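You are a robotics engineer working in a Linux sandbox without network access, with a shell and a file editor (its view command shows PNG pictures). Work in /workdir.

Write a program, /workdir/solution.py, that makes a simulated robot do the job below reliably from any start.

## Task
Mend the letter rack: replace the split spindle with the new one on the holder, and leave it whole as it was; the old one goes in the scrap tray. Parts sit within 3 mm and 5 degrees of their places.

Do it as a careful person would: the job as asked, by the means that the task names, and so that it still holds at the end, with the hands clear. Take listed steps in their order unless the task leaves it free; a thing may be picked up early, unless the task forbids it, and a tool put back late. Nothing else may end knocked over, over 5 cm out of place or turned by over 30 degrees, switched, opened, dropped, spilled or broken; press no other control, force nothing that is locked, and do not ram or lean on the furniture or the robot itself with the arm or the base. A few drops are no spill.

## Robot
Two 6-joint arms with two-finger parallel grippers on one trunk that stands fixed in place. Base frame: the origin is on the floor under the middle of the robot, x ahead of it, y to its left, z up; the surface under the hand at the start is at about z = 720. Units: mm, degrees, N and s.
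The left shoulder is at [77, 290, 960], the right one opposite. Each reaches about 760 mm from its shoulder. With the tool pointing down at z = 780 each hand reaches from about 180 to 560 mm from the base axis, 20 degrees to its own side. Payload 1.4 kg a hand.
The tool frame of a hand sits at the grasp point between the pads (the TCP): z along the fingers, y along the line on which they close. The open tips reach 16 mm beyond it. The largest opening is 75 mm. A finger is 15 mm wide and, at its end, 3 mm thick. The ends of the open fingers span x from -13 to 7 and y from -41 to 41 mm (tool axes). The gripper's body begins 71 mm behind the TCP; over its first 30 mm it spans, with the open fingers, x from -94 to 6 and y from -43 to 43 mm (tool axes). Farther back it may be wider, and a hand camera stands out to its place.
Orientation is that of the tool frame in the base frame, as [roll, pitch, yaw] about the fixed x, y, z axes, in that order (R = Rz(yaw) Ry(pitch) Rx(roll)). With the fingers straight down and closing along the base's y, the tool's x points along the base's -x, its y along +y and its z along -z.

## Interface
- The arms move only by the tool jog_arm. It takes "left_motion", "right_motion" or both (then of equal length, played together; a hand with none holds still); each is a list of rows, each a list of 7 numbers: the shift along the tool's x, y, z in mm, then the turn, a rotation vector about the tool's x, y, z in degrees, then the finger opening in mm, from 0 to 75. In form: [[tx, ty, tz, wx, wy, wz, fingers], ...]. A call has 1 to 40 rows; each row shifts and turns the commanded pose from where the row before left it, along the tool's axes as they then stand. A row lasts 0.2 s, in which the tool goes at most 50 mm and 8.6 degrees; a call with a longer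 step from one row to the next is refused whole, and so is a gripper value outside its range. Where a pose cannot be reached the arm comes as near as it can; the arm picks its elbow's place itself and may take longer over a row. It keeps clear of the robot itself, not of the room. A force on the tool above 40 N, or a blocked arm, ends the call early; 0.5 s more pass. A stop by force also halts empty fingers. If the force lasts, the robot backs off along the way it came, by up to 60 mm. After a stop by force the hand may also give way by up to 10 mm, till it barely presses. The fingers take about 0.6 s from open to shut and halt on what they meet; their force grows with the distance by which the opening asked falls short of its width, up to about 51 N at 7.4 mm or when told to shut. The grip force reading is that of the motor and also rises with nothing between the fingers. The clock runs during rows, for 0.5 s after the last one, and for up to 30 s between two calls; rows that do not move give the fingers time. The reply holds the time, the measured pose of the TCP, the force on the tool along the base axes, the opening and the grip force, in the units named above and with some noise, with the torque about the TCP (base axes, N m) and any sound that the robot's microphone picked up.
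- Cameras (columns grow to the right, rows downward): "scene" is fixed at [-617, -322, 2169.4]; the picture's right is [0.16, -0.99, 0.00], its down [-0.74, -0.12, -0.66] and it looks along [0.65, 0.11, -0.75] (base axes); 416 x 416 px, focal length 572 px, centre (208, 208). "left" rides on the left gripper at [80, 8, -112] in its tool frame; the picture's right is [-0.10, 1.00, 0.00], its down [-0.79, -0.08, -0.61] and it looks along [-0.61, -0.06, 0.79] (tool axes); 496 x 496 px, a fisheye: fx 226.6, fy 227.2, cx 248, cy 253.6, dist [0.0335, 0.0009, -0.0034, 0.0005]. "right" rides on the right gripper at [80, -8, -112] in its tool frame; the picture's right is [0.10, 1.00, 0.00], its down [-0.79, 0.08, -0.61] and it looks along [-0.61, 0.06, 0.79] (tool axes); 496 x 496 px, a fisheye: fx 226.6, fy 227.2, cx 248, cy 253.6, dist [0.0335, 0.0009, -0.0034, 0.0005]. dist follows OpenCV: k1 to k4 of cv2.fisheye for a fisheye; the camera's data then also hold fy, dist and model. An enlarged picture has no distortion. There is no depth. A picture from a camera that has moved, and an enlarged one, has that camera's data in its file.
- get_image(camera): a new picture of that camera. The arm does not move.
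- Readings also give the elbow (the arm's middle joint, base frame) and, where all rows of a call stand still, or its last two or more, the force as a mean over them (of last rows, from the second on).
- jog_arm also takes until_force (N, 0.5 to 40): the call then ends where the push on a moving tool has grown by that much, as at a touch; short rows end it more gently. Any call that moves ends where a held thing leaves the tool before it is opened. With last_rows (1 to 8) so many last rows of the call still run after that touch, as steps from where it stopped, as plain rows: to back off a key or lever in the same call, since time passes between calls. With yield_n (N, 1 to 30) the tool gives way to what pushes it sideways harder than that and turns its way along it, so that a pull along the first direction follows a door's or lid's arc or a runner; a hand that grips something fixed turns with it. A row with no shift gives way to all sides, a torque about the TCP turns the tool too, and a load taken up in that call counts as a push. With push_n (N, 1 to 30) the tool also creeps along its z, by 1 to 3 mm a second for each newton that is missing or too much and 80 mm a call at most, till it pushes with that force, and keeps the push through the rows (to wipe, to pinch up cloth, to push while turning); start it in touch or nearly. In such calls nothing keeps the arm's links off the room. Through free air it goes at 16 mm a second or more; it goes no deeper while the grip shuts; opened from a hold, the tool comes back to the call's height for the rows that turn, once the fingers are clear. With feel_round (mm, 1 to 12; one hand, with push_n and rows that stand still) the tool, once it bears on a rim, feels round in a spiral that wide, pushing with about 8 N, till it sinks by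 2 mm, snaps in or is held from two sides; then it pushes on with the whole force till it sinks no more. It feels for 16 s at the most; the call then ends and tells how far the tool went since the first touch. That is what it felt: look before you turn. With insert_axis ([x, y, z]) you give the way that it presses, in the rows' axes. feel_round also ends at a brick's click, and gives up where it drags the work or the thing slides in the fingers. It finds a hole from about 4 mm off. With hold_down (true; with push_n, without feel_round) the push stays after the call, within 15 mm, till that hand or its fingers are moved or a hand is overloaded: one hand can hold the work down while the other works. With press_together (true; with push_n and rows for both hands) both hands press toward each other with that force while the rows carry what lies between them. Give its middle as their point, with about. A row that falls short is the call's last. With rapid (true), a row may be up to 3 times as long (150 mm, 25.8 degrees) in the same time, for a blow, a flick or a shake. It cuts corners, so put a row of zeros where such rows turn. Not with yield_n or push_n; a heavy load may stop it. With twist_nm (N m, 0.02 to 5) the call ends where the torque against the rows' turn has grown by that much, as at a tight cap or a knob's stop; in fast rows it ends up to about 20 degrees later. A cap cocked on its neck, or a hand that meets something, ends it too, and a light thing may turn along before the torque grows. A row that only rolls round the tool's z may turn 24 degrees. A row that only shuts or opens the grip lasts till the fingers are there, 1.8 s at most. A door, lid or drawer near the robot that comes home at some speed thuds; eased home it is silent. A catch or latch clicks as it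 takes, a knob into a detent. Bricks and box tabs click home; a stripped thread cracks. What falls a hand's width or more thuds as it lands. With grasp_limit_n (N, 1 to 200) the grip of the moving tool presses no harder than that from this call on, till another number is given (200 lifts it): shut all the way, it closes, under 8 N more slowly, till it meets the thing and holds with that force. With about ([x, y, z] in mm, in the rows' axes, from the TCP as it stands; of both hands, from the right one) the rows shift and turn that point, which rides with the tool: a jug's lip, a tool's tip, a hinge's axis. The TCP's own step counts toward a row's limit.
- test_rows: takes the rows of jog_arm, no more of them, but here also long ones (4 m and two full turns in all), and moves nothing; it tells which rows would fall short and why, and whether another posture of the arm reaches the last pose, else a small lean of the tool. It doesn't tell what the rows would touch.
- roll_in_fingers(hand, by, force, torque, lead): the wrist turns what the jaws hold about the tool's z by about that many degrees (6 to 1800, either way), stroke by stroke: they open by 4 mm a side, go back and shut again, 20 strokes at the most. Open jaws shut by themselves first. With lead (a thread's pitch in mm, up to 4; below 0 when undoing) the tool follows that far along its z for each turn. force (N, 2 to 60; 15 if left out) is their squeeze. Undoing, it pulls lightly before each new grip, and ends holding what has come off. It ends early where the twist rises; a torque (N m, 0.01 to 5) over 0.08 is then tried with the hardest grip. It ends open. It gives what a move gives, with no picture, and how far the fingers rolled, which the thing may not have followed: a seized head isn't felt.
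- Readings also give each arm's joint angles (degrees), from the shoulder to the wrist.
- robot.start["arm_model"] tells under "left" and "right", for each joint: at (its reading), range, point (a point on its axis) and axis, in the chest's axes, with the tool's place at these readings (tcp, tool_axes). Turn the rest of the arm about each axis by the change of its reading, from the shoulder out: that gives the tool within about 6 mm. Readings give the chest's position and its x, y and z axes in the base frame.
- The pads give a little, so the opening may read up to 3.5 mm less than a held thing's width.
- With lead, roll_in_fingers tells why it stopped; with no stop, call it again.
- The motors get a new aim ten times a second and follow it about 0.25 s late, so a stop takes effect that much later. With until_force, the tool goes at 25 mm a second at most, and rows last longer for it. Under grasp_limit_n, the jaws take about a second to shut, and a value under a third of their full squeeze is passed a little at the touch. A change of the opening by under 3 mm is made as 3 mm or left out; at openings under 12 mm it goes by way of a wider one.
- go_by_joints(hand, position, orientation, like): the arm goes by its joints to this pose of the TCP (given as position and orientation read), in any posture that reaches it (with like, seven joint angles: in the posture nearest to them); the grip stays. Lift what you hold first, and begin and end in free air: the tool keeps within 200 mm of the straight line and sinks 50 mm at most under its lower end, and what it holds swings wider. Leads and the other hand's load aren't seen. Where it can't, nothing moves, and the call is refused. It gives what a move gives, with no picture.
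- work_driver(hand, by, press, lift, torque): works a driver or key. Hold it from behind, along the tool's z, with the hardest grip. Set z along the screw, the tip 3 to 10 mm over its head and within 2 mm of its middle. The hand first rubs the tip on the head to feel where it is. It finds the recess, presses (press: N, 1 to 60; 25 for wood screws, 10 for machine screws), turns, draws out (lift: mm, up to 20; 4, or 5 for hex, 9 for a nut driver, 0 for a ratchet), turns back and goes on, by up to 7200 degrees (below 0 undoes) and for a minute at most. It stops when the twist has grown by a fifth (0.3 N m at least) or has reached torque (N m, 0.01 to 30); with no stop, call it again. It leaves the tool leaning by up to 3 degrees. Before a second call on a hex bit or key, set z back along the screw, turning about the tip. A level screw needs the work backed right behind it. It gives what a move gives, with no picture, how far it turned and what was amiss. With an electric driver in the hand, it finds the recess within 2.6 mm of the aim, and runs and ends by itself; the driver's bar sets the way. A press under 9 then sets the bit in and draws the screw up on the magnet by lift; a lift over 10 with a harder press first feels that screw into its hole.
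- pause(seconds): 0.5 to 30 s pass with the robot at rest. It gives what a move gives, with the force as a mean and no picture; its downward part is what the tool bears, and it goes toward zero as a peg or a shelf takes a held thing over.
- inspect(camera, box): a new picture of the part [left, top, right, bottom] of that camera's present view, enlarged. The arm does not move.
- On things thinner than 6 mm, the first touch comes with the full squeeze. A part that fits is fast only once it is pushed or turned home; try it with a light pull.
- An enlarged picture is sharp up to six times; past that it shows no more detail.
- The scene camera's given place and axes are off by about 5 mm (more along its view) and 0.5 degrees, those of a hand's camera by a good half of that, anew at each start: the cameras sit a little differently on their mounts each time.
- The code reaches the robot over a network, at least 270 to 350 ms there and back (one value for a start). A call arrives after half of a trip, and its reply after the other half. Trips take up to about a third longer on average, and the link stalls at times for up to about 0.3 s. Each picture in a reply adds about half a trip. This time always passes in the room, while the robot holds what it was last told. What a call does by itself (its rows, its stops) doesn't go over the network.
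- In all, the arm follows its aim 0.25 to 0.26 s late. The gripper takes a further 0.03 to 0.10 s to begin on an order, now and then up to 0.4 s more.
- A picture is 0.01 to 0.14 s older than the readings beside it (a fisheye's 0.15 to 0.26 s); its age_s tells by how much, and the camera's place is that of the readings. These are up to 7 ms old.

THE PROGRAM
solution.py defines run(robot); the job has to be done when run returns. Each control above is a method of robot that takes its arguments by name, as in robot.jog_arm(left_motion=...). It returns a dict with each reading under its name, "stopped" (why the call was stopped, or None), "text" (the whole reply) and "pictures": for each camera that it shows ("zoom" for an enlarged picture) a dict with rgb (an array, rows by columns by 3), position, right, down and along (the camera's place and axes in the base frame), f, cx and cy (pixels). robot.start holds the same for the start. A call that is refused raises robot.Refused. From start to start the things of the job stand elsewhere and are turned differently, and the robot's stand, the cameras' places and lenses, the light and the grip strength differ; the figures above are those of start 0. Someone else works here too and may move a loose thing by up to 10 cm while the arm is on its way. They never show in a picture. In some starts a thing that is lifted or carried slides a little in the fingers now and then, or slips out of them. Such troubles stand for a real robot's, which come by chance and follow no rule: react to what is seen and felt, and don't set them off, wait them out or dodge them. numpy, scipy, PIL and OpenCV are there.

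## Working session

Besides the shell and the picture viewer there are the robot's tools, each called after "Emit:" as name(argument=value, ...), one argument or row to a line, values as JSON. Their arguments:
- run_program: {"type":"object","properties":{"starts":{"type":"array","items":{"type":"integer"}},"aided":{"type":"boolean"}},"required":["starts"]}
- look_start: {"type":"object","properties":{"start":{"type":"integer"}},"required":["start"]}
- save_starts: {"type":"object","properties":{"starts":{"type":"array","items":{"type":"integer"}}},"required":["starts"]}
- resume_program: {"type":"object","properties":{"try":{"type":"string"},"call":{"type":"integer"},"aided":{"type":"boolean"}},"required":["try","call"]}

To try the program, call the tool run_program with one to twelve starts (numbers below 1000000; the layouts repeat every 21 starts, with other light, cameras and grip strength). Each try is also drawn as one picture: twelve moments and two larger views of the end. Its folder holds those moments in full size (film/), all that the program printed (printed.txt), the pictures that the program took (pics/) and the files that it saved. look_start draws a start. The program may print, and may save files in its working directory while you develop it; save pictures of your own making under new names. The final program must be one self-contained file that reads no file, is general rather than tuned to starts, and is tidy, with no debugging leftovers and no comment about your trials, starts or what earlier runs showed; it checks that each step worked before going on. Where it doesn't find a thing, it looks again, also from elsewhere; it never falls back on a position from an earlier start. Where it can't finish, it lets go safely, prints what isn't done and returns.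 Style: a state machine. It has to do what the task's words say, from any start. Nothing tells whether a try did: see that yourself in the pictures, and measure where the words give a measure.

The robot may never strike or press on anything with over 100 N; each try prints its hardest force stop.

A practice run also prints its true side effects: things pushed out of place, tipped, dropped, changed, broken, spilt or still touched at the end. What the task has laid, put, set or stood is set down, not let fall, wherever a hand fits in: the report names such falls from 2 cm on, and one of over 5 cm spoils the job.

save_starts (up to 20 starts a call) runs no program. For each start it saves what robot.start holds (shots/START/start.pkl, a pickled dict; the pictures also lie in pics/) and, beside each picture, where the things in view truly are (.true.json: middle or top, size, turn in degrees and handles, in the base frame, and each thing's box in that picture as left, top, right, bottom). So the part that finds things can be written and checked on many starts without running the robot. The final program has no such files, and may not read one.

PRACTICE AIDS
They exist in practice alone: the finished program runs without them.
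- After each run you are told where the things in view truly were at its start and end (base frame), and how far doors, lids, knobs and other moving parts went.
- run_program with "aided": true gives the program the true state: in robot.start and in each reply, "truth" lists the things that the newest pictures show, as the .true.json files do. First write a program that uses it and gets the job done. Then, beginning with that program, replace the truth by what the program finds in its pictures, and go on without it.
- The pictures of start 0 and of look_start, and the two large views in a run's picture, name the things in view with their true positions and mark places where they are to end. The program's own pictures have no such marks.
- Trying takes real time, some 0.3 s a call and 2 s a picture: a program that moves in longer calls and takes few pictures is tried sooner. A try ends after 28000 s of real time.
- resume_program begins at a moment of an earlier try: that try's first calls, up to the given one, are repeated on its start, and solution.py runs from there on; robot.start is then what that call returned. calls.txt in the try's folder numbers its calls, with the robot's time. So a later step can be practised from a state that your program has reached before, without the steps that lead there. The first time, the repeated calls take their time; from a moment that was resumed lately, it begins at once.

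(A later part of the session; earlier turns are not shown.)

```bash
cd /workdir; cat src/30_models.py src/40_vision.py
```

```text
# ----------------------------------------------------------------------------
# The things of the job. The rack's origin is on the table under its middle
# spindle, with x along the rail and y towards the back board.
# ----------------------------------------------------------------------------

TABLE_Z = 720.0
PITCH = 37.0
POST_X = 74.0
RACK_END = 92.4
SPINDLE_FOOT = 6.0
RAIL_FOOT, RAIL_TOP = 78.0, 90.0
FINIAL_FOOT = 90.2
HOLDER_FOOT = 10.0
TRAY_FLOOR = 4.0
BALL_Z, BALL_R = 15.1, 10.5

HALF_SPINDLE = [(0, 2.4), (3, 4), (12, 4), (12, 6.5), (15, 6.5), (17, 4.6), (21, 7.2), (25, 4.6), (38, 7.25)]
SPINDLE = HALF_SPINDLE + [(42, 7.5)] + [(84 - z, r) for z, r in HALF_SPINDLE[::-1]]
POST = [(z + SPINDLE_FOOT, r) for z, r in SPINDLE[3:-2]] + [(100, 4), (102, 2.8)]
FINIAL = [(0, 8.2), (2.4, 8.8), (6.3, 6.7)] + [
    (BALL_Z + BALL_R * np.sin(a), BALL_R * np.cos(a)) for a in np.radians(np.linspace(-45, 90, 10))]
ALL_ROUND = flat_poses([(0, 0)], range(0, 360, 15), 0)


class Thing(Body):
    """Something on the table. rests lists how it can lie: a pose, and the yaw after which it looks alike."""

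    def __init__(self, name, solids, rests, margin=0.0):
        super().__init__(name, solids)
        self.rests = rests
        self.margin = margin
        self.known = False

    @property
    def root(self):
        """The thing that this one sits in, or itself."""
        return self.parent if isinstance(self.parent, Thing) else self

    def sit(self, host, seat):
        self.parent, self.local, self.known = host, seat, True


def upright(period):
    return [(np.eye(4), period)]


def make_rack():
    board = [(x, 103.5 - 19.6 * (x / 84.8) ** 2) for x in np.linspace(-84.8, 84.8, 13)]
    board += [(-84.8, 17.6), (84.8, 17.6)]
    return Thing("rack", [Block.box((-RACK_END, RACK_END), (-15.5, 72), (0, 17.6), DARK),
                          Block([(x, y, z) for x, z in board for y in (57.7, 67.2)], DARK),
                          Turned(POST, DARK, -POST_X), Turned(POST, DARK, POST_X)], upright(360))


def make_holder():
    return Thing("holder", [Block.box((-29.75, 29.75), (-29.75, 29.75), (0, 21.8), PALE)], upright(90))


def make_tray():
    x, y = 74.5, 59.3
    walls = [((-x, x), (side * y, side * (y - 3))) for side in (1, -1)]
    walls += [((side * x, side * (x - 3)), (-y, y)) for side in (1, -1)]
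    floor = Block.box((1 - x, x - 1), (1 - y, y - 1), (0, TRAY_FLOOR), RED)
    return Thing("tray", [floor] + [Block.box(xs, ys, (TRAY_FLOOR, 21.3), RED) for xs, ys in walls], upright(180))


def make_leaflet():
    board, foot = [(-96, 0), (-92, 0), (55, 265), (58, 263)], [(-92, 0), (96, 0), (96, 3), (-90, 3)]
    solids = [Block([(x, y, z) for x in (-210, 210) for y, z in section], PAPER) for section in (board, foot)]
    return Thing("leaflet", solids, upright(360), margin=15.0)


def grasp_pose(point, rotation, pad):
    """The tool pose that has its point pad at a point."""
    return pose(np.array(point) - rotation @ pad, rotation)


class Part(Thing):
    """Something to be handled.

    grasps are (cost, tool pose) in the part's frame, symmetries the poses in which it is the same,
    opening the fingers' gap for taking it, and depth how far it slides into its seat.
    """

    def __init__(self, name, solids, rests, grasps, symmetries, opening, depth):
        super().__init__(name, solids, rests)
        self.grasps, self.symmetries = grasps, symmetries
        self.opening, self.depth = opening, depth
        self.hand, self.origin = None, None
        size = self.box[1] - self.box[0]
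        self.axis = size.argmax()
        reach = np.eye(3)[self.axis] * (size.max() - size[1]) / 2
        centres = np.linspace(self.centre - reach, self.centre + reach, 2 + int(size.max() / 10))
        self.spheres = np.c_[centres, np.full(len(centres), size[1] / 2)]

    def alike(self, poses, costs):
        """Poses with their costs, joined by all that are the same for this part."""
        return (poses[:, None] @ self.symmetries).reshape(-1, 4, 4), np.repeat(costs, len(self.symmetries))


def make_finial():
    lying = pose([0, 0, BALL_R], rot([0, 82.3, 0])) @ pose([0, 0, -BALL_Z])
    grasps = [((tilt / 50) ** 2 + abs(aside) / 40 + 0.4 * (20 < tilt < 50),
               grasp_pose([0, 0, BALL_Z], hand_rotation(0, tilt) @ rot([aside, 0, 0]), [-2.5, 0, 8.5]))
              for tilt in range(-24, 100, 12) for aside in (-10, 0, 10)]
    return Part("finial", [Turned(FINIAL, PALE)], upright(0) + [(lying, 360)],
                grasps, ALL_ROUND, opening=38, depth=12)


def make_spindle(name, colour):
    lying = pose([0, 0, 7.5], rot([0, 90, 0])) @ pose([0, 0, -42])
    grips = [(0.0, 63, [-2, 0, 8.5]), (0.3, 63, [-1, 0, 11]), (0.4, 77, [-2, 0, 9])]
    grasps = [(cost + ((tilt - 25) / 50) ** 2, grasp_pose([0, 0, height], hand_rotation(0, tilt), pad))
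              for tilt in range(-20, 100, 10) for cost, height, pad in grips]
    symmetries = np.concatenate([ALL_ROUND, pose([0, 0, 84], rot([0, 180, 0])) @ ALL_ROUND])
    return Part(name, [Turned(SPINDLE, colour)], [(lying, 180)],
                grasps, symmetries, opening=28, depth=12)


def make_rail():
    grasps = [((tilt / 45) ** 2 + abs(x) / 80,
               grasp_pose([x, 0, 2.5], hand_rotation(0, tilt), [-4.8 if tilt < 0 else 6.4, 0, 16]))
              for tilt in range(-20, 60, 10) for x in (-45, -25, -5, 15, 35)]
    return Part("rail", [Block.box((-88.9, 88.9), (-9.85, 9.85), (0.1, 11.85), DARK)], upright(180),
                grasps, flat_poses([(0, 0)], (0, 180), 0), opening=40, depth=24)


# ----------------------------------------------------------------------------
# The robot's own shape
# ----------------------------------------------------------------------------

# A finger's sections: z, the x of its back, and the y of its inner and outer face.
FINGER = np.array([(-54, -71, 4, 26.2), (-15, -33.3, 1.3, 9.2), (-5, -24.2, 0.5, 6.4), (3, -17, 0, 5.1),
                   (16, -4.8, 0, 2.8)])
FINGER_FRONT = 6.4


def finger_solids(side):
    rings = [[(x, side * y, z) for x in (FINGER_FRONT, back) for y in faces] for z, back, *faces in FINGER]
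    return [Block(a + b, GREY) for a, b in zip(rings, rings[1:])]


def palm_solids():
    """The gripper behind its fingers: carriage and motor."""
    return [Block.box((-92, FINGER_FRONT), (-45, 45), (-82, -53), GREY),
            Block.box((-76, -14), (-30, 30), (-200, -82), GREY)]


def make_beam():
    return Thing("beam", [Block.box((-100, 155), (-420, 420), (820, 880), GREY)], [], margin=10.0)


@functools.lru_cache
def tool_spheres(opening, side):
    """Spheres (x, y, z, radius) that fill a hand, the more amply the farther they are from its tips."""
    spheres = []
    for z in (14.6, 10, 4, -3, -11, -20, -31, -44):
        back, inner, outer = (np.interp(z, FINGER[:, 0], column) for column in FINGER.T[1:])
        radius, y = (outer - inner) / 2, (opening + inner + outer) / 2
        count = 2 + int((FINGER_FRONT - back) / (2 * radius + 6))
        spheres += [(x, sign * y, z, radius + (14.6 - z) / 20) for sign in (1, -1)
                    for x in np.linspace(back + radius, FINGER_FRONT - radius, count)]
    spheres += [(x, y, -77, 26) for x, y in grid((-76, -44, -12), (-27, 0, 27))]
    spheres += [(-44, 0, z, 38) for z in (-110, -140)]
    spheres += [(x, 8 * side, -118, radius) for x, radius in ((5, 15), (30, 15), (55, 15), (82, 24))]
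    return np.array(spheres)


# ----------------------------------------------------------------------------
# Seeing: colours, and fitting the solids' outlines to pictures
# ----------------------------------------------------------------------------

# Colour, then mean and spread of log(red / green), log(blue / green) and log(brightness).
PALETTE = [
    (TABLE, (-0.30, -0.03, 4.5), (0.09, 0.09, 0.45)),
    (TABLE, (-0.30, 0.12, 3.8), (0.10, 0.10, 0.35)),
    (DARK, (0.40, -0.22, 3.8), (0.14, 0.13, 0.55)),
    (PALE, (0.12, -0.33, 4.8), (0.08, 0.14, 0.45)),
    (GREY, (0.0, 0.02, 3.8), (0.07, 0.08, 0.55)),
    (RED, (0.95, -0.10, 4.3), (0.25, 0.15, 0.45)),
    (PAPER, (0.03, -0.03, 5.2), (0.05, 0.07, 0.30)),
    (WALL, (0.12, -0.70, 4.7), (0.07, 0.15, 0.45)),
]


def colour_shares(rgb):
    """How likely each pixel is to show each colour. Worn wood looks like several of them."""
    logs = np.log(rgb + 2.0)
    features = np.stack([logs[..., 0] - logs[..., 1], logs[..., 2] - logs[..., 1], logs.mean(-1)], -1)
    shares = np.zeros(rgb.shape[:-1] + (WORN + 1,), np.float32)
    for colour, mean, spread in PALETTE:
        off = (((features - np.float32(mean)) / np.float32(spread)) ** 2).sum(-1)
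        shares[..., colour] += (1 + off / 8) ** -5.5 / np.prod(spread)
    shares /= shares.sum(-1, keepdims=True)
    shares[..., WORN] = shares[..., GREY] + shares[..., PAPER] + shares[..., PALE] / 2
    return shares


def picture_pose(picture):
    return pose(picture["position"], nearest_rotation([picture["right"], picture["down"], picture["along"]]))


class View:
    """A picture with its lens, taken from a camera frame."""

    def __init__(self, picture, camera):
        self.camera = camera
        self.rgb = cv2.GaussianBlur(np.float32(picture["rgb"]), (0, 0), 0.7)
        self.size = self.rgb.shape[0]
        self.focal = np.array([picture["f"], picture.get("fy", picture["f"])])
        self.centre = np.array([picture["cx"], picture["cy"]]) - 0.5
        self.dist = picture["dist"] if picture.get("model") == "fisheye" else None
        self._shares = None

    @property
    def shares(self):
        if self._shares is None:
            self._shares = colour_shares(self.rgb)
        return self._shares

    def _bend(self, angle):
        return angle * np.polyval([*self.dist[::-1], 1], angle * angle)

    def pixels(self, points):
        """Where points of the base frame show."""
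        points = apply(inverse(self.camera.world), points)
        if self.dist is None:
            flat = points[..., :2] / np.maximum(points[..., 2:], 1e-3)
        else:
            angle = np.arctan2(norm(points[..., :2]), points[..., 2])
            flat = unit(points[..., :2]) * self._bend(np.minimum(angle, 1.5))[..., None]
        return flat * self.focal + self.centre

    def rays(self, pixels):
        flat = (pixels - self.centre) / self.focal
        if self.dist is None:
            rays = unit(np.concatenate([flat, np.ones_like(flat[..., :1])], -1))
        else:
            angles = np.linspace(0, 1.6, 200)
            angle = np.interp(norm(flat), self._bend(angles), angles)[..., None]
            rays = np.concatenate([unit(flat) * np.sin(angle), np.cos(angle)], -1)
        return rays @ self.camera.world[:3, :3].T

    def inside(self, pixels, margin=2.0):
        ok = ((pixels > margin) & (pixels < self.size - 1 - margin)).all(-1)
        if self.dist is not None:
            ok &= norm(pixels - self.centre) < 0.52 * self.size - margin
        return ok

    def cast(self, bodies, pixels):
        """Depth, body index and colour of the nearest solid at each pixel (-1: none)."""
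        rays = self.rays(pixels)
        depth = np.full(len(rays), np.inf)
        owner, colour = np.full(len(rays), -1), np.full(len(rays), -1)
        for index, body in enumerate(bodies):
            back = inverse(body.world)
            eye, local = apply(back, self.camera.point), rays @ back[:3, :3].T
            for solid in body.solids:
                t = solid.hit(eye, local)
                nearer = t < depth
                depth[nearer], owner[nearer], colour[nearer] = t[nearer], index, solid.colour
        return depth, owner, colour

    def open_pixels(self, hiding):
        """A mask of the pixels that the lens shows and the hiding bodies leave open."""
        mask = np.uint8(self.inside(grid(range(self.size), range(self.size))).reshape(self.size, -1))
        for body in hiding:
            for solid in body.solids:
                points = apply(body.world, solid.cloud)
                if apply(inverse(self.camera.world), points)[:, 2].min() > 0:
                    cv2.fillConvexPoly(mask, cv2.convexHull(np.int32(self.pixels(points))), 0)
        return mask

    def sample(self, pixels):
        pixels = np.float32(pixels)
        return cv2.remap(self.rgb, pixels[..., 0], pixels[..., 1], cv2.INTER_LINEAR,
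                         borderMode=cv2.BORDER_REPLICATE)


class Edges:
    """Points along the visible outline of a body, and the picture's edges near them."""

    SPACING = 3.0

    def __init__(self, view, body, bodies):
        self.view, self.body = view, body
        eye = apply(inverse(body.world), view.camera.point)
        pieces = np.concatenate([solid.outline(eye) for solid in body.solids])
        ends = view.pixels(apply(body.world, pieces))
        run = np.r_[0, np.cumsum(np.minimum(norm(ends[:, 1] - ends[:, 0]), 3 * view.size))]
        spots = np.arange(self.SPACING / 2, run[-1], self.SPACING)
        index = np.searchsorted(run, spots) - 1
        along = pieces[index, 1] - pieces[index, 0]
        points = pieces[index, 0] + along * ((spots - run[index]) / np.diff(run)[index])[:, None]
        world = apply(body.world, points)
        pixels = view.pixels(world)
        seen = view.inside(pixels, 4)
        points, world, pixels, along = points[seen], world[seen], pixels[seen], along[seen]
        tangent = unit(view.pixels(apply(body.world, points + 0.05 * unit(along))) - pixels)
        normal = np.stack([tangent[:, 1], -tangent[:, 0]], 1)
        hits = view.cast(bodies, np.concatenate([pixels - 0.4 * normal, pixels + 0.4 * normal]))
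        depth, owner, colour = (values.reshape(2, -1) for values in hits)
        distance = norm(world - view.camera.point)
        slack = 1.0 + 12 * np.sqrt(distance / view.focal[0]) / 3
        own = (owner == bodies.index(body)) & (np.abs(depth - distance) < slack)
        keep = own.any(0) & (depth.min(0) > distance - slack)
        if isinstance(body.solids[0], Turned):
            keep &= ~own.all(0)
        self.points, self.pixels, self.normal = points[keep], pixels[keep], normal[keep]
        self.colours = colour[:, keep]
        self.scale = view.focal[0] / distance[keep]
        self.clear = self.colours[0] != self.colours[1]
        self.found, self.weight = self.pixels, np.zeros(len(self.points))

    def search(self, reach):
        """Looks up to reach mm across the outline for an edge with the right colours beside it."""
        if not len(self.points):
            return
        reach = np.maximum(reach * self.scale, 2.0)
        half = int(min(reach.max(), 70)) + 6
        steps = np.arange(-half, half + 1)
        spots = self.pixels[:, None] + steps[:, None] * self.normal[:, None]
        tangent = self.normal[:, None, ::-1] * [1, -1]
        rgb = sum(self.view.sample(spots + k * tangent) for k in (-1, 0, 1)) / 3
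        shares = colour_shares(rgb)
        rows = np.arange(len(spots))
        own = [shares[rows, :, colour] for colour in self.colours]
        sides = [np.where(self.colours[k][:, None] < 0, (1 - own[1 - k] + shares[..., TABLE]) / 2, own[k])
                 for k in (0, 1)]
        before = (sides[0][:, :-8] + sides[0][:, 1:-7] + sides[0][:, 2:-6]) / 3
        after = (sides[1][:, 6:-2] + sides[1][:, 7:-1] + sides[1][:, 8:]) / 3
        slope = norm(rgb[:, 2:] - rgb[:, :-2])
        left, step, right = slope[:, 2:-4], slope[:, 3:-3], slope[:, 4:-2]
        steps = steps[4:-4]
        merit = np.sqrt(before * after) * step ** 2 / (step ** 2 + 12.0 ** 2)
        merit *= (step >= left) & (step > right) & self.view.inside(spots[:, 4:-4])
        best = (merit * np.maximum(1.2 - (steps / reach[:, None]) ** 2, 0)).argmax(1)
        left, step, right, merit = (values[rows, best] for values in (left, step, right, merit))
        offset = steps[best] + 0.5 * (left - right) / np.minimum(left - 2 * step + right, -1e-6)
        merit[(np.abs(offset) > 1.1 * reach) | (merit < 0.1)] = 0
        self.found = self.pixels + self.normal * np.where(merit > 0, offset, 0)[:, None]
        self.weight = merit * np.where(self.clear, 1.0, 0.3)

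    def misses(self):
        """Distances from the outline to the edges found, in pixels."""
        return ((self.view.pixels(apply(self.body.world, self.points)) - self.found) * self.normal).sum(1)

    def agreeing(self):
        return self.clear & (self.weight > 0) & (np.abs(self.misses()) < np.maximum(1.0, 0.6 * self.scale))


class Fit:
    """Moves frames until the outlines of bodies lie on the pictures' edges.

    free maps each frame to how far off it may be: mm along and degrees about its parent's axes.
    """

    def __init__(self, free):
        self.start = {frame: frame.state() for frame in free}
        self.free = {frame: np.array(spread, float) for frame, spread in free.items()}
        self.values = np.zeros(sum(np.count_nonzero(spread) for spread in self.free.values()))
        self.edges = []

    def follow(self, views, bodies, hiding, reach):
        """Follows the edges up to reach mm away. Things in hiding only cover the bodies."""
        reaches = [reach]
        while reaches[-1] > 1.2:
            reaches.append(reaches[-1] * 0.6)
        for reach in [reach] + reaches + reaches[-1:]:
            self.edges = [Edges(view, body, [*bodies, *hiding]) for view in views for body in bodies]
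            self.edges = [edges for edges in self.edges if len(edges.points)]
            for edges in self.edges:
                edges.search(reach)
            if self.edges:
                self._solve(reach)
        return self

    def match(self, edges):
        """Brings the outlines to edges that earlier fits have found, however far off they are."""
        self.edges = edges
        for reach in (200, 100, 50, 20, 10, 5):
            self._solve(reach)

    def undo(self):
        self._place(0 * self.values)

    def _place(self, values):
        used = 0
        for frame, spread in self.free.items():
            change, count = np.zeros(len(spread)), np.count_nonzero(spread)
            change[spread > 0] = values[used:used + count] * spread[spread > 0]
            frame.adjust(self.start[frame], change)
            used += count

    def _misses(self, values):
        self._place(values)
        return np.concatenate([edges.misses() for edges in self.edges])

    def _solve(self, reach):
        weight = np.concatenate([edges.weight for edges in self.edges])
        scale = np.concatenate([edges.scale for edges in self.edges])
        noise = np.hypot(1.5, 0.6 * scale) * max(1.0, reach / 2)
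        misses = self._misses(self.values)
        identity = np.eye(len(self.values))
        slopes = np.stack([self._misses(self.values + 1e-3 * row) - misses for row in identity], 1) / 1e-3
        change = np.zeros(len(self.values))
        for width in np.geomspace(0.6, 0.2, 10):
            off = (misses + slopes @ change) / np.maximum(width * reach * scale, 0.6)
            weighted = slopes.T * (weight / noise ** 2 / (1 + off ** 2) ** 2)
            change = -np.linalg.solve(weighted @ slopes + identity, weighted @ misses + self.values)
        self.values = self.values + change
        self._place(self.values)

    def support(self, *bodies):
        """How many points of the bodies' outlines the pictures confirm, and how many they should show."""
        own = [edges for edges in self.edges if edges.body in bodies]
        return sum(edges.agreeing().sum() for edges in own), sum(edges.clear.sum() for edges in own)

    def share(self, *bodies):
        """The confirmed share of the bodies' outlines; small where little of them shows."""
        confirmed, shown = self.support(*bodies)
        return confirmed / (shown + 4)
```

```bash
cd /workdir; cat src/45_search.py src/60_hand.py src/65_world.py
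```

```text
class Search:
    """Finds poses in which a group of bodies covers a patch of its colour on the table."""

    CANVAS = 72

    def __init__(self, view, bodies, hiding):
        self.view = view
        root, colour = inverse(bodies[0].world), bodies[0].colour
        self.clouds = [apply(root @ body.world, solid.cloud)
                       for body in bodies for solid in body.solids if solid.colour == colour]
        grounds = [TABLE, RED, DARK] if colour in (PALE, WORN) else [TABLE]
        hiding = [body for body in hiding if body.colour not in grounds]
        self.odds = (view.shares[..., colour] - view.shares[..., grounds].sum(-1)) * view.open_pixels(hiding)

    def _mean_odds(self, poses, points):
        pixels = np.clip(self.view.pixels(apply(poses, points)).round(), 0, self.view.size - 1).astype(int)
        return self.odds[pixels[..., 1], pixels[..., 0]].mean(-1)

    def contrast(self, poses):
        """How much more the silhouette has of the colour than the band round it, up to 2."""
        pixels = self.view.pixels(apply(poses, np.concatenate(self.clouds))).clip(-3000, 3000)
        cuts = np.cumsum([len(cloud) for cloud in self.clouds])[:-1]
        shape, scores = (self.CANVAS, self.CANVAS), []
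        for spots in pixels:
            low, high = spots.min(0), spots.max(0)
            scale = 0.8 * self.CANVAS / max((high - low).max(), 1.0)
            shift = self.CANVAS / 2 - scale * (low + high) / 2
            odds = cv2.warpAffine(self.odds, np.c_[scale * np.eye(2), shift], shape)
            inside = np.zeros(shape, np.uint8)
            for corners in np.split(np.int32(16 * (spots * scale + shift)), cuts):
                cv2.fillConvexPoly(inside, cv2.convexHull(corners), 1, shift=4)
            band = cv2.dilate(inside, np.ones((11, 11))) - inside
            scores.append(cv2.mean(odds, inside)[0] - cv2.mean(odds, band)[0])
        return np.array(scores)

    def _climb(self, T, step, turn):
        for _ in range(14):
            moves = [(x * step, y * step, 0) for x, y in grid((-1, 0, 1), (-1, 0, 1))]
            poses = [shifted(T, move) for move in moves]
            poses += [pose(T[:3, 3], rot([0, 0, yaw]) @ T[:3, :3]) for yaw in (-turn, turn) if turn]
            scores = self.contrast(np.array(poses))
            if scores.max() <= scores[4]:
                step, turn = step / 2, turn / 2
            T = poses[scores.argmax()]
        return scores.max(), T

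    def find(self, rest, period, area):
        """The best few poses within an area, for bodies that lie as in rest and look alike after a period."""
        cloud = apply(rest, np.concatenate(self.clouds))
        low, high = cloud.min(0), cloud.max(0)
        step = np.sqrt(np.prod((high - low)[:2])) / 5
        spots = grid(*(np.arange(a, b, step) for a, b in area))
        centres = np.array([part.mean(0) for part in self.clouds])
        poses = (flat_poses(spots, [yaw], TABLE_Z) @ rest for yaw in range(0, max(period, 1), 15))
        poses = np.concatenate([some[self._mean_odds(some, centres) > 0.05] for some in poses])
        if not len(poses):
            return []
        cores = [(3 * part[::max(len(part) // 8, 1)] + part.mean(0)) / 4 for part in self.clouds]
        around = [(x, y, 0) for x, y in grid(*np.linspace(low - step, high + step, 3).T[:2])]
        around = apply(inverse(rest), np.delete(around, 4, 0))
        merit = self._mean_odds(poses, np.concatenate(cores)) - self._mean_odds(poses, around)
        poses = poses[np.argsort(-merit)[:400]]
        picked = []
        for T in poses[np.argsort(-self.contrast(poses))]:
            if all(norm(apply(T, self.clouds[0]) - apply(other, self.clouds[0])).mean() > 3 * step
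                   for other in picked):
                picked.append(T)
            if len(picked) == 3:
                break
        if period:
            middle = apply(picked[0] @ inverse(rest), (low + high) / 2)
            picked.append(pose(middle) @ turned([0, 0, period / 2]) @ pose(-middle) @ picked[0])
        found = [self._climb(T, step / 2, 8.0 * (period > 0)) for T in picked]
        return [T for contrast, T in found if contrast > max(0.3, max(best for best, _ in found) - 0.5)]


# ----------------------------------------------------------------------------
# A hand: where it truly is, what it holds and what it has been told
# ----------------------------------------------------------------------------

PADS = (-2, 0, 8)
LEAST_GAP = 3.0

# Where the left hand overlooks the table from: x, y and azimuth. The right hand mirrors it.
LOOKOUTS = [(320, 140, 0), (300, 320, 0), (420, 110, -25), (300, 300, 30), (230, 120, -10)]
LOOKOUT_Z = 1060

# Spheres round an arm, as blends of its elbow, two wrist joints and wrist motor, with their radii.
ARM_SPHERES = np.array([(1, 0, 0, 0, 60), (0.75, 0.25, 0, 0, 65), (0.5, 0.5, 0, 0, 58), (0.25, 0.75, 0, 0, 50),
                        (0, 1, 0, 0, 48), (0, 0, 1, 0, 44), (0, 0, 0, 1, 46)])


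class Hand(Frame):
    """The true tool frame: the readings, corrected by joint errors that the pictures reveal."""

    def __init__(self, start, name):
        super().__init__()
        self.name = name
        self.arm = Arm(start, name)
        self.errors, self.calibrated = np.zeros(6), False
        self.mount = Frame(None, self)
        self.grip = Frame(pose(PADS), self)
        self.held = None
        self.fingers = [Body("finger", finger_solids(side), None, self) for side in (1, -1)]
        self.palm = Body("palm", palm_solids(), None, self)
        self.take(start)
        self.command, self.opening = self.read, 75
        self.camera = Frame(inverse(self.read) @ picture_pose(start["pictures"][name]), self.mount)
        self.lens = View(start["pictures"][name], self.camera)
        Fit({self.mount: (3, 3, 3, 0, 0, 0)}).follow([self.lens], self.fingers, [self.palm], 6)
        self.home = self.lookout(*LOOKOUTS[1])

    def lookout(self, x, y, azimuth):
        return pose([x, y * self.arm.side, LOOKOUT_Z], hand_rotation(azimuth * self.arm.side, 30))

    def take(self, reply):
        """Takes over the readings of a reply."""
        rotation = Rotation.from_euler("xyz", reply[self.name + "_orientation"], degrees=True)
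        self.read = pose(reply[self.name + "_position"], rotation.as_matrix())
        self.angles = np.array(reply[self.name + "_joint angles"])[JOINTS]
        self.gap = reply[self.name + "_finger_gap"]
        for side, finger in zip((1, -1), self.fingers):
            finger.local = pose([0, side * self.gap / 2, 0])
        self._origin = self.read @ inverse(self.arm.forward(self.angles))
        self.adjust(self.errors, 0.0)

    def state(self):
        return self.errors

    def adjust(self, state, change):
        self.errors = state + change
        self.local = self._origin @ self.arm.forward(self.angles + self.errors)

    @property
    def spread(self):
        """How far each joint's error may be off, in degrees."""
        return [0.7] * 6 if self.calibrated else [1.2, 0.8, 0.8, 2.0, 2.5, 2.5]

    @property
    def bodies(self):
        return [*self.fingers, self.palm]

    @property
    def load(self):
        """The outermost points of the held part, in the tool frame."""
        return apply(inverse(self.world) @ self.held.world, self.held.cloud) if self.held else np.zeros((0, 3))

    @property
    def lag(self):
        """How far the hand stands above its command."""
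        return self.read[2, 3] - self.command[2, 3]

    def spheres(self, poses, opening, loaded=False):
        """Centres and radii of spheres that fill the hand and arm at each pose."""
        own = tool_spheres(round(opening), self.arm.side)
        if loaded and self.held:
            in_hand = inverse(self.world) @ self.held.world
            own = np.r_[own, np.c_[apply(in_hand, self.held.spheres[:, :3]), self.held.spheres[:, 3]]]
        arm = ARM_SPHERES[:, :4] @ self.arm.solve(poses)[2]
        return np.concatenate([apply(poses, own[:, :3]), arm], -2), np.r_[own[:, 3], ARM_SPHERES[:, 4]]

    def hold(self, part):
        self.held, part.hand = part, self
        self.grip.local = pose(PADS)
        part.ride_on(self.grip)

    def let_go(self):
        part, self.held = self.held, None
        part.hand = None
        part.ride_on(None)
        return part

    def carrying(self, place):
        """The hand's pose that brings the held part to a place."""
        return place @ inverse(self.held.world) @ self.world

    def commands(self, poses):
        """The commands that bring the hand truly to the poses."""
        return self.arm.forward(self.arm.solve(poses, self.errors)[0].clip(*(self.arm.limits + [1.5, -1.5]).T))

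    def room(self, poses):
        """The least room that the poses leave to a joint's end."""
        return self.arm.solve(poses, self.errors)[1]

    def rows(self, commands):
        """Rows of jog_arm that lead through the commanded poses."""
        steps = [inverse(a) @ b for a, b in zip([self.command, *commands], commands)]
        return [[*step[:3, 3].tolist(), *rotvec(step).tolist(), float(self.opening)] for step in steps]


# ----------------------------------------------------------------------------
# What the robot knows of the table and the things on it
# ----------------------------------------------------------------------------

TABLE_AREA = ((120, 1000), (-650, 650))
DOUBTFUL, SEEN, SURE = 0.3, 0.5, 0.65


class Table:
    """The places at which pictures have shown the bare table top."""

    CELL = 10

    def __init__(self):
        xs, ys = (np.arange(a, b, self.CELL) for a, b in TABLE_AREA)
        self.cells = flat_poses(grid(xs, ys), [0], TABLE_Z)[:, :3, 3]
        self.bare = np.zeros((len(xs), len(ys)), np.uint8)

    def add(self, view):
        pixels = view.pixels(self.cells)
        seen = view.inside(pixels) & (norm(self.cells - view.camera.point) < 700)
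        columns, rows = pixels[seen].round().astype(int).T
        self.bare.reshape(-1)[seen] |= view.shares[rows, columns, TABLE] > 0.7

    def room(self, points):
        """How far the bare top reaches round each point."""
        bare = cv2.medianBlur(self.bare, 3)
        room = cv2.distanceTransform(np.pad(bare[1:-1, 1:-1], 1), cv2.DIST_L2, 5) * self.CELL
        index = ((points[..., :2] - self.cells[0, :2]) / self.CELL).round().astype(int)
        index = np.clip(index, 0, np.array(room.shape) - 1)
        return room[index[..., 0], index[..., 1]]


def around(point, reach=150):
    return [(value - reach, value + reach) for value in point[:2]]


class World:
    def __init__(self, robot):
        self.robot = robot
        self.hands = [Hand(robot.start, name) for name in SIDES]
        self.table, self.beam = Table(), make_beam()
        self.rack, self.holder, self.tray, self.leaflet = make_rack(), make_holder(), make_tray(), make_leaflet()
        self.rail, self.finials = make_rail(), [make_finial(), make_finial()]
        self.split, self.new = make_spindle("split spindle", WORN), make_spindle("new spindle", PALE)
        self.sound = [make_spindle("spindle", PALE), make_spindle("spindle", PALE)]
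        self.new.sit(self.holder, pose([0, 0, HOLDER_FOOT]))
        self.seats = {self.rail: pose([0, 0, RAIL_FOOT])}
        for finial, x in zip(self.finials, (-POST_X, POST_X)):
            self.seats[finial] = pose([x, 0, FINIAL_FOOT])
        for spindle, x in zip([self.split, *self.sound], (0, -PITCH, PITCH)):
            self.seats[spindle] = pose([x, 0, SPINDLE_FOOT])
        for part, seat in self.seats.items():
            part.sit(self.rack, seat)
        self.things = [self.rack, self.holder, self.tray, self.leaflet, self.new, *self.seats]
        self.seats[self.new] = self.seats[self.split]
        self.greyness = {x: 0.0 for x in (0, -PITCH, PITCH)}
        self.sounds = []

    @property
    def complete(self):
        return all(thing.known for thing in self.things) and all(hand.calibrated for hand in self.hands)

    def other(self, hand):
        return self.hands[1 - self.hands.index(hand)]

    def group(self, thing):
        """A thing and what sits in it."""
        return [thing] + [other for other in self.things if other.parent is thing]

    def known(self, without=()):
        return [thing for thing in self.things if thing.root.known and thing not in without]

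    def obstacles(self, without=None):
        return [self.beam] + self.known([without])

    def covers(self, bodies):
        """What may hide the bodies from a camera."""
        return [body for hand in self.hands for body in hand.bodies] + self.known(bodies)

    def take(self, reply):
        """Takes over the readings and sounds of a reply."""
        for hand in self.hands:
            if hand.name + "_position" in reply:
                hand.take(reply)
        self.sounds += re.findall(r"heard: (.*)", reply["text"])
        return reply

    def picture(self, hand):
        return View(self.take(self.robot.get_image(camera=hand.name))["pictures"][hand.name], hand.camera)

    def close_up(self, hand, points):
        """An enlarged picture of some points and 25 mm round them."""
        pixels = hand.lens.pixels(points)
        low, high = pixels.min(0), pixels.max(0)
        margin = 25 * hand.lens.focal[0] / norm(points - hand.camera.point).min()
        half = int(np.clip((high - low).max() / 2 + margin, 42, 130))
        middle = np.clip((low + high) / 2, half, hand.lens.size - half).astype(int)
        reply = self.robot.inspect(camera=hand.name, box=np.r_[middle - half, middle + half].tolist())
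        return View(self.take(reply)["pictures"]["zoom"], hand.camera)

    def _try_poses(self, view, frame, bodies, poses, spread):
        """(share, fit, pose) for those poses of a frame near which a picture confirms bodies, the best first."""
        before, found = frame.local, []
        for frame.local in poses:
            fit = Fit({frame: spread}).follow([view], bodies, self.covers(bodies), np.clip(bodies[0].size / 15, 4, 12))
            confirmed, shown = fit.support(*bodies)
            found.append((2.5 * confirmed - shown, fit.share(*bodies), fit, frame.local))
        frame.local = before
        return [item[1:] for item in sorted(found, key=lambda item: -item[0]) if item[1] > DOUBTFUL]

    def _floor(self, point):
        """The thing whose floor lies under a point, and that floor's height; or None and 0."""
        for host in (self.tray, self.rack, self.holder):
            low, high = host.solids[0].cloud.min(0), host.solids[0].cloud.max(0)
            if host.known and (np.abs(apply(inverse(host.world), point) - (low + high) / 2) < (high - low) / 2)[:2].all():
                return host, high[2]
        return None, 0.0

    def _on_floor(self, view, part, T):
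        """A part's pose on the table, moved along the line of sight onto the floor that it shows against."""
        middle = apply(T, part.centre)
        sight = (view.camera.point - middle) / (view.camera.point - middle)[2]
        return shifted(T, sight * self._floor(middle + 10 * sight)[1])

    def locate(self, hand, view, thing, area, spread=(10, 10, 0, 0, 0, 8)):
        """Searches a picture for a thing on the table. If a close-up confirms it, moves it there."""
        group = self.group(thing)
        search = Search(view, group, self.covers(group))
        poses = [T for rest, period in thing.rests for T in search.find(rest, period, area)]
        if isinstance(thing, Part):
            poses = [self._on_floor(view, thing, T) for T in poses]
        poses = [T for _, _, T in self._try_poses(view, thing, group, poses, spread)]
        if poses:
            close = self.close_up(hand, apply(poses[0], thing.cloud))
            for share, fit, T in self._try_poses(close, thing, group, poses, spread)[:1]:
                if share > SEEN:
                    thing.local = T
                    return fit
        return None

    def recover(self, hand, view, thing, area):
        """Searches a picture for a thing whose place is not known."""
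        thing.ride_on(None)
        thing.known = bool(self.locate(hand, view, thing, area))
        if thing.known and thing is self.split and self._floor(thing.middle)[0] is self.tray:
            thing.ride_on(self.tray)

    def _find_in_fingers(self, hand, view, so_far):
        """Tries which way a held part has slid or swung between the pads."""
        slides = [pose([x, 0, z]) for x, z in grid((-6, 0, 6), (-6, 0, 6))]
        swings = [turned([0, angle, 0]) for angle in (-60, -45, -30, -20, -10, 10, 20, 30, 45, 60)]
        poses = [pose(PADS) @ change @ pose(-np.array(PADS)) @ hand.grip.local for change in slides + swings]
        for share, _, T in self._try_poses(view, hand.grip, [hand.held], poses, (4, 1, 4, 2, 8, 2))[:1]:
            if share > max(SEEN, so_far + 0.2):
                hand.grip.local = T

    def survey(self):
        """Calibrates the hands on the rack, maps the table and searches it for what is not yet known."""
        views = {hand: self.picture(hand) for hand in self.hands}
        rack, place = self.rack, self.rack.local
        fits = {hand: self.locate(hand, view, rack, TABLE_AREA, (15, 15, 15, 4, 4, 8))
                for hand, view in views.items()}
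        seeing = [hand for hand in self.hands if fits[hand]]
        if not seeing:
            return
        if rack.known and norm(rack.point - place[:3, 3]) < 20:
            rack.local, spread = place, (3, 3, 0, 0, 0, 2)
        else:
            rack.sit(None, flat_poses([rack.point[:2]], [heading(rack.world[:3, 0])], TABLE_Z)[0])
            spread = (50, 50, 0, 0, 0, 20)
        fit = Fit({rack: spread, **{hand: hand.spread for hand in seeing}})
        fit.match([edges for hand in seeing for edges in fits[hand].edges])
        for hand in seeing:
            hand.calibrated = True
            self.table.add(views[hand])
            for thing in self.things:
                if not thing.known:
                    self.recover(hand, views[hand], thing, TABLE_AREA)

    def _align(self, hand, views, reach):
        free = {thing: (2, 2, 0, 0, 0, 2) for thing in self.known([self.leaflet]) if thing.parent is None}
        free[hand] = hand.spread
        if hand.held:
            free[hand.grip] = (2, 1, 2, 2, 5, 2)
        bodies = self.known([self.leaflet])
        fit = Fit(free).follow(views[:1], bodies, self.covers(bodies), reach)
        return fit.follow(views, bodies, self.covers(bodies), 2.5) if views[1:] else fit

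    def look(self, hand, wanted, points=None, reach=8):
        """Corrects the hand and the things in its view, and searches for those that have moved."""
        views = [self.picture(hand)] + ([] if points is None else [self.close_up(hand, points)])
        fit = self._align(hand, views, reach)
        loose = [thing for thing in self.known([self.leaflet]) if thing.parent is None]
        wanted = [thing.root for thing in wanted]
        doubtful = [thing for thing in loose if fit.support(*self.group(thing))[1] > (5 if thing in wanted else 25)
                    and fit.share(*self.group(thing)) < (SEEN if thing in wanted else DOUBTFUL / 2)]
        held = fit.share(hand.held) if hand.held else 1.0
        if doubtful or held < SURE:
            fit.undo()
            for thing in doubtful:
                self.locate(hand, views[0], thing, around(thing.point))
            if held < SURE:
                self._find_in_fingers(hand, views[-1], held)
            fit = self._align(hand, views, reach)
        self.table.add(views[0])
        if self.split.parent is self.rack and fit.share(self.rack) > SEEN:
            self._tell_spindles(views[0])
        return fit

    def _tell_spindles(self, view):
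        """Takes the spindle that has looked the most weathered so far for the split one."""
        spindles = [self.split, *self.sound]
        for spindle in spindles:
            pixels = view.pixels(apply(spindle.world, np.outer(np.arange(14, 82, 3), UP)))
            shown = view.inside(pixels) & (view.cast([spindle, *self.covers([spindle])], pixels)[1] == 0)
            shares = colour_shares(view.sample(pixels[None]))[0, shown]
            self.greyness[spindle.local[0, 3]] += (shares[:, WORN] - 1.5 * shares[:, PALE]).sum()
        for spindle, x in zip(spindles, sorted(self.greyness, key=self.greyness.get, reverse=True)):
            self.seats[spindle] = pose([x, 0, SPINDLE_FOOT])
            spindle.sit(self.rack, self.seats[spindle])
        self.seats[self.new] = self.seats[self.split]
```

```bash
cd /workdir; cat src/70_plan.py src/80_motion.py
```

```text
# ----------------------------------------------------------------------------
# Planning: which hand goes where, how it is turned, and by which way
# ----------------------------------------------------------------------------

HOVER_Z = TABLE_Z + 135
AMPLE = 20.0


class Trouble(Exception):
    """A step cannot be done as planned."""


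class Moved(Trouble):
    """A thing is no longer where the plan needs it."""


class Places:
    """Poses at which a part may be set down in a host or on the table, with their costs."""

    def __init__(self, host, poses, costs, firm=False):
        self.host, self.poses, self.costs, self.firm = host, poses, costs, firm


def clearance(spheres, obstacles):
    """For each set of spheres, its least distance from the table and the obstacles, up to AMPLE."""
    centres, radii = spheres
    gaps = np.minimum(centres[..., 2] - TABLE_Z, AMPLE + radii)
    for thing in obstacles:
        reach = thing.size / 2 + thing.margin + AMPLE
        near = norm(centres - thing.middle) < reach + radii
        if near.any():
            gaps[near] = np.minimum(gaps[near], thing.distance(centres[near]) - thing.margin)
    return (gaps - radii).min(-1)


def separation(spheres, others):
    """For each set of spheres, its least distance from one other set."""
    centres, radii = spheres
    gaps = (cdist(centres.reshape(-1, 3), others[0]) - others[1]).min(1)
    return (gaps.reshape(centres.shape[:-1]) - radii).min(-1)


def raised(poses, heights):
    poses = poses.copy()
    poses[..., 2, 3] += heights
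    return poses


def hover(poses, load=(0, 0, 20), least=35.0):
    """The poses lifted till the fingertips and a load, points of the tool frame, pass over everything."""
    lowest = apply(poses, np.r_[np.reshape(load, (-1, 3)), [(0, 0, 20)]])[..., 2].min(-1)
    return raised(poses, np.maximum(HOVER_Z - lowest, least))


def scarce(amount, least, enough):
    """A cost that is nothing for enough, 2 for the least that will do, and infinite below that."""
    return np.where(amount < least, np.inf, 2 * (np.maximum(enough - amount, 0) / (enough - least)) ** 2)


def firmness(force):
    """The cost of having only so much force for a finial's catch."""
    return 3 * scarce(force, 8, 24)


def fingertip(poses):
    """The point of the shut fingertips, in the tool frame, that touches a level face."""
    down = np.clip(-5 * poses[..., 2, :3], -1, 1)
    return down * [5.6, 2.8, 0] + [0.8, 0, 16]


def leverage(hold_x):
    """How many times harder than the pull a hand must press on the rail, hold_x towards that post."""
    return (POST_X + RACK_END) / (hold_x + RACK_END)


class Planner:
    def __init__(self, world):
        self.world = world
        self.hands = world.hands
        self.rng = np.random.default_rng(0)
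        self.doubt = 0.0

    def rank(self, hand, poses, costs, opening, without=None, load=(0, 0, 20), count=1):
        """Costs and indices of the best few poses that the hand can come down to from above."""
        costs = costs + self.doubt * self.rng.random(len(poses))
        costs = costs + scarce(hand.room(poses), 5, 15)
        order = np.flatnonzero(np.isfinite(costs))
        costs[order] += scarce(hand.room(hover(poses[order], load)), 3, 8)
        order = np.argsort(costs)[:min(np.isfinite(costs).sum(), 3000)]
        obstacles, other, found = self.world.obstacles(without), self.world.other(hand), []
        beside = other.spheres(other.world if hand.held else other.home, other.gap)
        for begin in range(0, len(order), 50):
            batch = order[begin:begin + 50]
            if len(found) == count and costs[batch[0]] > found[-1][0]:
                break
            stages = np.array([poses[batch], raised(poses[batch], 15), hover(poses[batch], load)])
            spheres = hand.spheres(stages, opening)
            gaps = clearance(spheres, obstacles)
            total = costs[batch] + scarce(gaps[0], 1, 4) / 4 + scarce(gaps[1:].min(0), 1, 6) / 2
            total += scarce(separation((spheres[0][::2], spheres[1]), beside).min(0), 8, 30)
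            found = sorted(found + [item for item in zip(total, batch) if np.isfinite(item[0])])[:count]
        return found

    def place(self, hand, part, grasp, places):
        """The cost and the pose of the best of a part's places; or None."""
        poses, costs = places.poses @ grasp, places.costs
        if places.firm:
            costs = costs + firmness(hand.arm.strength(poses, -1))
        found = self.rank(hand, poses, costs, part.opening, part, apply(inverse(grasp), part.cloud))
        return (found[0][0], places.poses[found[0][1]]) if found else None

    def parking(self, part):
        """Places for a part on the bare table, away from its edges and from other things."""
        rest, period = part.rests[0]
        spots = grid(range(200, 700, 25), range(-500, 501, 25))
        poses = flat_poses(spots, range(0, max(period, 1), 30), TABLE_Z) @ rest
        points = apply(poses, part.spheres[:, :3])
        apart = np.min([thing.distance(points).min(-1) - thing.margin for thing in self.world.known([part])], 0)
        costs = scarce(self.world.table.room(points).min(-1), 25, 70) + scarce(apart, 30, 80)
        costs += norm(poses[:, :2, 3] - part.point[:2]) / 300
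        best = np.argsort(costs)[:min(np.isfinite(costs).sum(), 1500)]
        poses, costs = part.alike(poses[best], costs[best])
        return Places(None, poses, costs + turn_between(poses, part.world) / 120)

    def scrapping(self):
        """Places for the split spindle with one end on the tray's floor and the other just above."""
        spots = self.world.tray.world @ flat_poses(grid((-22, 0, 22), (-8, 8)), range(0, 360, 15), TRAY_FLOOR)
        slopes = np.array([0, 15, 25, 35])
        rests = [pose([0, 0, max(7.5, 42 * np.sin(np.radians(slope)) + 2.4)], rot([0, 90 - slope, 0]))
                 @ pose([0, 0, -42]) for slope in slopes]
        poses, costs = np.concatenate([spots @ rest for rest in rests]), np.repeat((slopes / 25) ** 2, len(spots))
        return Places(self.world.tray, *self.world.split.alike(poses, costs))

    def seating(self, part):
        """Places for a part in its seat; it goes in the way round that it was, if it can."""
        seat = self.world.rack.world @ self.world.seats[part]
        reversal = 3.0 * (part.symmetries[:, part.axis, part.axis] < 0)
        return Places(self.world.rack, seat @ part.symmetries, reversal, part in self.world.finials)

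    def picks(self, part, count=1):
        """(cost, hand, symmetry, grasp) for the ways to take a part, the best first."""
        options = []
        for hand in self.hands:
            for cost, grasp in part.grasps:
                poses = part.world @ part.symmetries @ grasp
                found = self.rank(hand, poses, cost, part.opening, None, apply(inverse(grasp), part.cloud), count)
                options += [(total, hand, part.symmetries[index], grasp) for total, index in found]
        return sorted(options, key=lambda option: option[0])

    def transfer(self, part, places):
        """The hand and its pose on the part for taking it, if possible so that it can be brought to a place."""
        picks = self.picks(part)
        if not picks:
            raise Trouble(f"no hand can take the {part.name}")
        _, hand, symmetry, grasp = picks[0]
        best, plan = np.inf, (hand, symmetry @ grasp)
        for cost, hand, symmetry, grasp in picks:
            if cost + places.costs.min(initial=np.inf) >= best:
                break
            placing = self.place(hand, part, symmetry @ grasp, places)
            if placing and cost + placing[0] < best:
                best, plan = cost + placing[0], (hand, symmetry @ grasp)
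        return plan

    def _holds(self, hand, side):
        """Costs, places along the rail and poses for pressing the rack down with shut fingertips."""
        rack = self.world.rack.world
        turns = np.array([pose(rotation=hand_rotation(azimuth, tilt, roll)) for azimuth in range(0, 360, 15)
                          for tilt in range(10, 75, 12) for roll in range(-90, 91, 45)])
        turns[:, :3, 3] = -(turns[:, :3, :3] @ fingertip(turns)[..., None])[..., 0]
        places = np.repeat(PITCH * np.array([1.5, 0.5, -0.5]), len(turns))
        poses = np.tile(turns, (3, 1, 1))
        poses[:, :3, 3] += apply(rack, np.outer(side * places, [1, 0, 0]) + RAIL_TOP * UP)
        angles = hand.arm.solve(poses)[0]
        lead = hand.arm.give(angles, [0, 0, 16], -14 * UP) * leverage(places)[:, None]
        costs = (norm(lead) / 20) ** 2 + (angles[:, 5] / 120) ** 2
        costs += firmness(hand.arm.strength(poses, -1) / leverage(places))
        found = self.rank(hand, raised(poses, 5), costs, 0, count=500)
        order = [index for _, index in found]
        return np.array([cost for cost, _ in found]), places[order], poses[order]

    def pull(self, finial):
        """The pulling hand with its pose on the finial, and the holding hand's place and pose on the rack."""
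        side = np.sign(finial.local[0, 3])
        holds = {hand: self._holds(self.world.other(hand), side) for hand in self.hands}
        spheres = {hand: self.world.other(hand).spheres(holds[hand][2], 0) for hand in self.hands}
        best, plan = np.inf, None
        for cost, hand, symmetry, grasp in self.picks(finial, count=4):
            costs, places, poses = holds[hand]
            worth = np.flatnonzero(cost + costs < best)
            if not len(worth):
                continue
            T = finial.world @ symmetry @ grasp
            centres, radii = spheres[hand]
            gaps = [separation((centres[worth], radii), hand.spheres(stage, finial.opening))
                    for stage in (T, raised(T, 20), hover(T))]
            total = cost + costs[worth] + scarce(np.min(gaps, axis=0), 3, 15)
            total += firmness(hand.arm.strength(T, 1))
            if total.min() < best:
                index = worth[total.argmin()]
                best = total.min()
                plan = hand, symmetry @ grasp, places[index], inverse(self.world.rack.world) @ poses[index]
        return plan

    def _sweep(self, hand, A, B):
        """Poses from A to B by evenly turning joints, without a dip."""
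        poses = hand.arm.forward(np.linspace(*hand.arm.solve(np.array([A, B]))[0], 50))
        poses[:, 2, 3] = np.maximum(poses[:, 2, 3], np.linspace(A[2, 3], B[2, 3], 50))
        return poses

    def route(self, hand, goal):
        """Legs that lead a hand up, and over everything to a pose; or None."""
        other = self.world.other(hand)
        beside, obstacles = other.spheres(other.world, other.gap, True), self.world.obstacles(hand.held)
        rise = line(hand.world, hover(hand.world, hand.load, 0.0), 50)
        rise = rise[:max(np.cumprod(hand.room(rise) > min(2, hand.room(hand.world) - 0.5)).sum(), 1)]
        top = rise[-1]
        apart = separation(hand.spheres(rise, hand.gap, True), beside)
        if apart.min() < min(apart[0] - 3, 8):
            return None
        for wanted, vias, lift in itertools.product((12, 4), ([], [hand.home]), (0, 40, 90)):
            stops = [top, raised(top, lift), *vias, raised(goal, lift), goal]
            legs = [self._sweep(hand, A, B) for A, B in zip(stops, stops[1:])]
            path = np.concatenate(legs)
            spheres = hand.spheres(path, hand.gap, True)
            gaps = np.minimum(clearance(spheres, obstacles), separation(spheres, beside))
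            room = hand.room(path)
            if gaps.min() >= min(wanted, gaps[0] - 2, gaps[-1] - 2) and room.min() >= min(1, room[0] - 1):
                return [rise] + legs
        return None


# ----------------------------------------------------------------------------
# Moving the soft arms
# ----------------------------------------------------------------------------


def effort(A, B):
    """How many rows the steps from poses A to poses B take at full pace."""
    return np.maximum(norm(B[..., :3, 3] - A[..., :3, 3]) / 40, turn_between(A, B) / 7.5)


class Motion:
    def __init__(self, world, planner):
        self.world, self.planner = world, planner

    def play(self, hand, commands, still=0):
        """Leads a hand's command through some poses, and then rests for some rows."""
        steps = [hand.command]
        for command in commands:
            steps += list(line(steps[-1], command, 1 + int(effort(steps[-1], command))))
        steps = steps[1:] + steps[-1:] * still
        room = hand.arm.solve(np.array([hand.command, *steps]))[1]
        if room.min() < min(1.0, room[0] - 0.5):
            raise Trouble("a pose is out of reach")
        for begin in range(0, len(steps), 40):
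            some = steps[begin:begin + 40]
            reply = self.world.take(self.world.robot.jog_arm(**{hand.name + "_motion": hand.rows(some)}))
            hand.command = some[-1]
            halted = reply["stopped"] or ("out of reach" in reply["text"] and "a pose is out of reach")
            for each in self.world.hands:
                if "now the measured one" in reply["text"] or (halted and each is hand):
                    each.command = each.read
            if hand.held and hand.opening == 0 and hand.gap < LEAST_GAP:
                part = hand.let_go()
                part.known = False
                raise Trouble(f"the {part.name} slipped out")
            if halted:
                raise Trouble(halted)

    def fingers(self, hand, opening):
        if hand.opening != opening:
            hand.opening = opening
            self.play(hand, [], still=4)

    def glide(self, hand, path, pace=0.6):
        """Follows a path of closely spaced poses, setting off and arriving gently."""
        run = np.r_[0, np.cumsum(effort(path[:-1], path[1:]))]
        if run[-1] > 0.05:
            parts = np.linspace(0, 1, 3 + int(run[-1] / pace))[1:]
            spots = np.interp(parts ** 2 * (3 - 2 * parts) * run[-1], run, np.arange(len(path)))
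            index = np.minimum(spots.astype(int), len(path) - 2)
            poses = [between(path[k], path[k + 1], spot - k) for k, spot in zip(index, spots)]
            self.play(hand, hand.commands(np.array(poses)))

    def straight(self, hand, goal):
        self.glide(hand, line(hand.world, goal, 50), pace=0.3)

    def travel(self, hand, goal):
        """Goes up and over to a pose. If the other hand bars the way, that one goes home first."""
        other = self.world.other(hand)
        legs = self.planner.route(hand, goal)
        if legs is None:
            self._follow(other, self.planner.route(other, other.home))
            legs = self.planner.route(hand, goal)
        self._follow(hand, legs)

    def _follow(self, hand, legs):
        if legs is None:
            raise Trouble(f"there is no free way for the {hand.name} hand")
        for leg in legs:
            self.glide(hand, leg, pace=0.45 if hand.held else 0.6)
        hand.command = between(hand.command, hand.read, 1 / 3)

    def go_home(self, hand):
        if effort(hand.world, hand.home) > 1:
            self.travel(hand, hand.home)

    def steer(self, hand, frame, goal, rise=None):
        """One step of a frame of the hand towards a pose; with rise, to above or below it."""
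        shift = 0.7 * (goal[:3, 3] - frame.point)
        if rise is not None:
            shift[2] = rise
        turn = rotvec(goal @ inverse(frame.world))
        turn *= 0.6 * (norm(turn) > 0.5)
        self.play(hand, [pose(frame.point + shift) @ turned(turn) @ pose(-frame.point) @ hand.command])

    def settle(self, hand, frame, goal, level=True):
        """Brings a frame of the hand to a pose; with level false, only to above or below it."""
        for _ in range(8):
            off = goal[:3, 3] - frame.point
            if norm(off * [1, 1, 0.6 * level]) < 0.7 and turn_between(goal, frame.world) < 0.9:
                break
            self.steer(hand, frame, goal, None if level else 0.0)

    def lower(self, hand, frame, goal):
        """Lowers a frame of the hand towards a pose till it meets something. Returns its height above it."""
        free_lag = hand.lag + 4
        while hand.lag < free_lag + 5 and frame.point[2] > goal[2, 3] - 8:
            before = frame.point[2]
            self.steer(hand, frame, goal if hand.lag < free_lag + 3 else frame.world, -2.5)
            if frame.point[2] < before - 1.5:
                free_lag = hand.lag
        return frame.point[2] - goal[2, 3]

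    def lift(self, hand, start, height):
        """Draws the held part straight up to some height above a pose."""
        while hand.held.point[2] < start[2, 3] + height:
            if hand.lag < -25:
                raise Trouble(f"the {hand.held.name} is stuck")
            self.steer(hand, hand.held, start, 3.5)

    def push(self, hand, touch, point, force):
        """Pushes with a force at a point of the tool; touch is the hand's reading when it touched."""
        angles = hand.arm.solve(touch)[0]
        lead = hand.arm.give(angles + hand.errors, point, force)
        command = touch @ inverse(hand.arm.forward(angles)) @ hand.arm.forward(angles + lead)
        self.play(hand, line(hand.command, command, 1 + int(5 * effort(hand.command, command))), still=1)

    def ease(self, hand):
        """Stops pushing."""
        self.push(hand, hand.read, PADS, 0 * UP)
```

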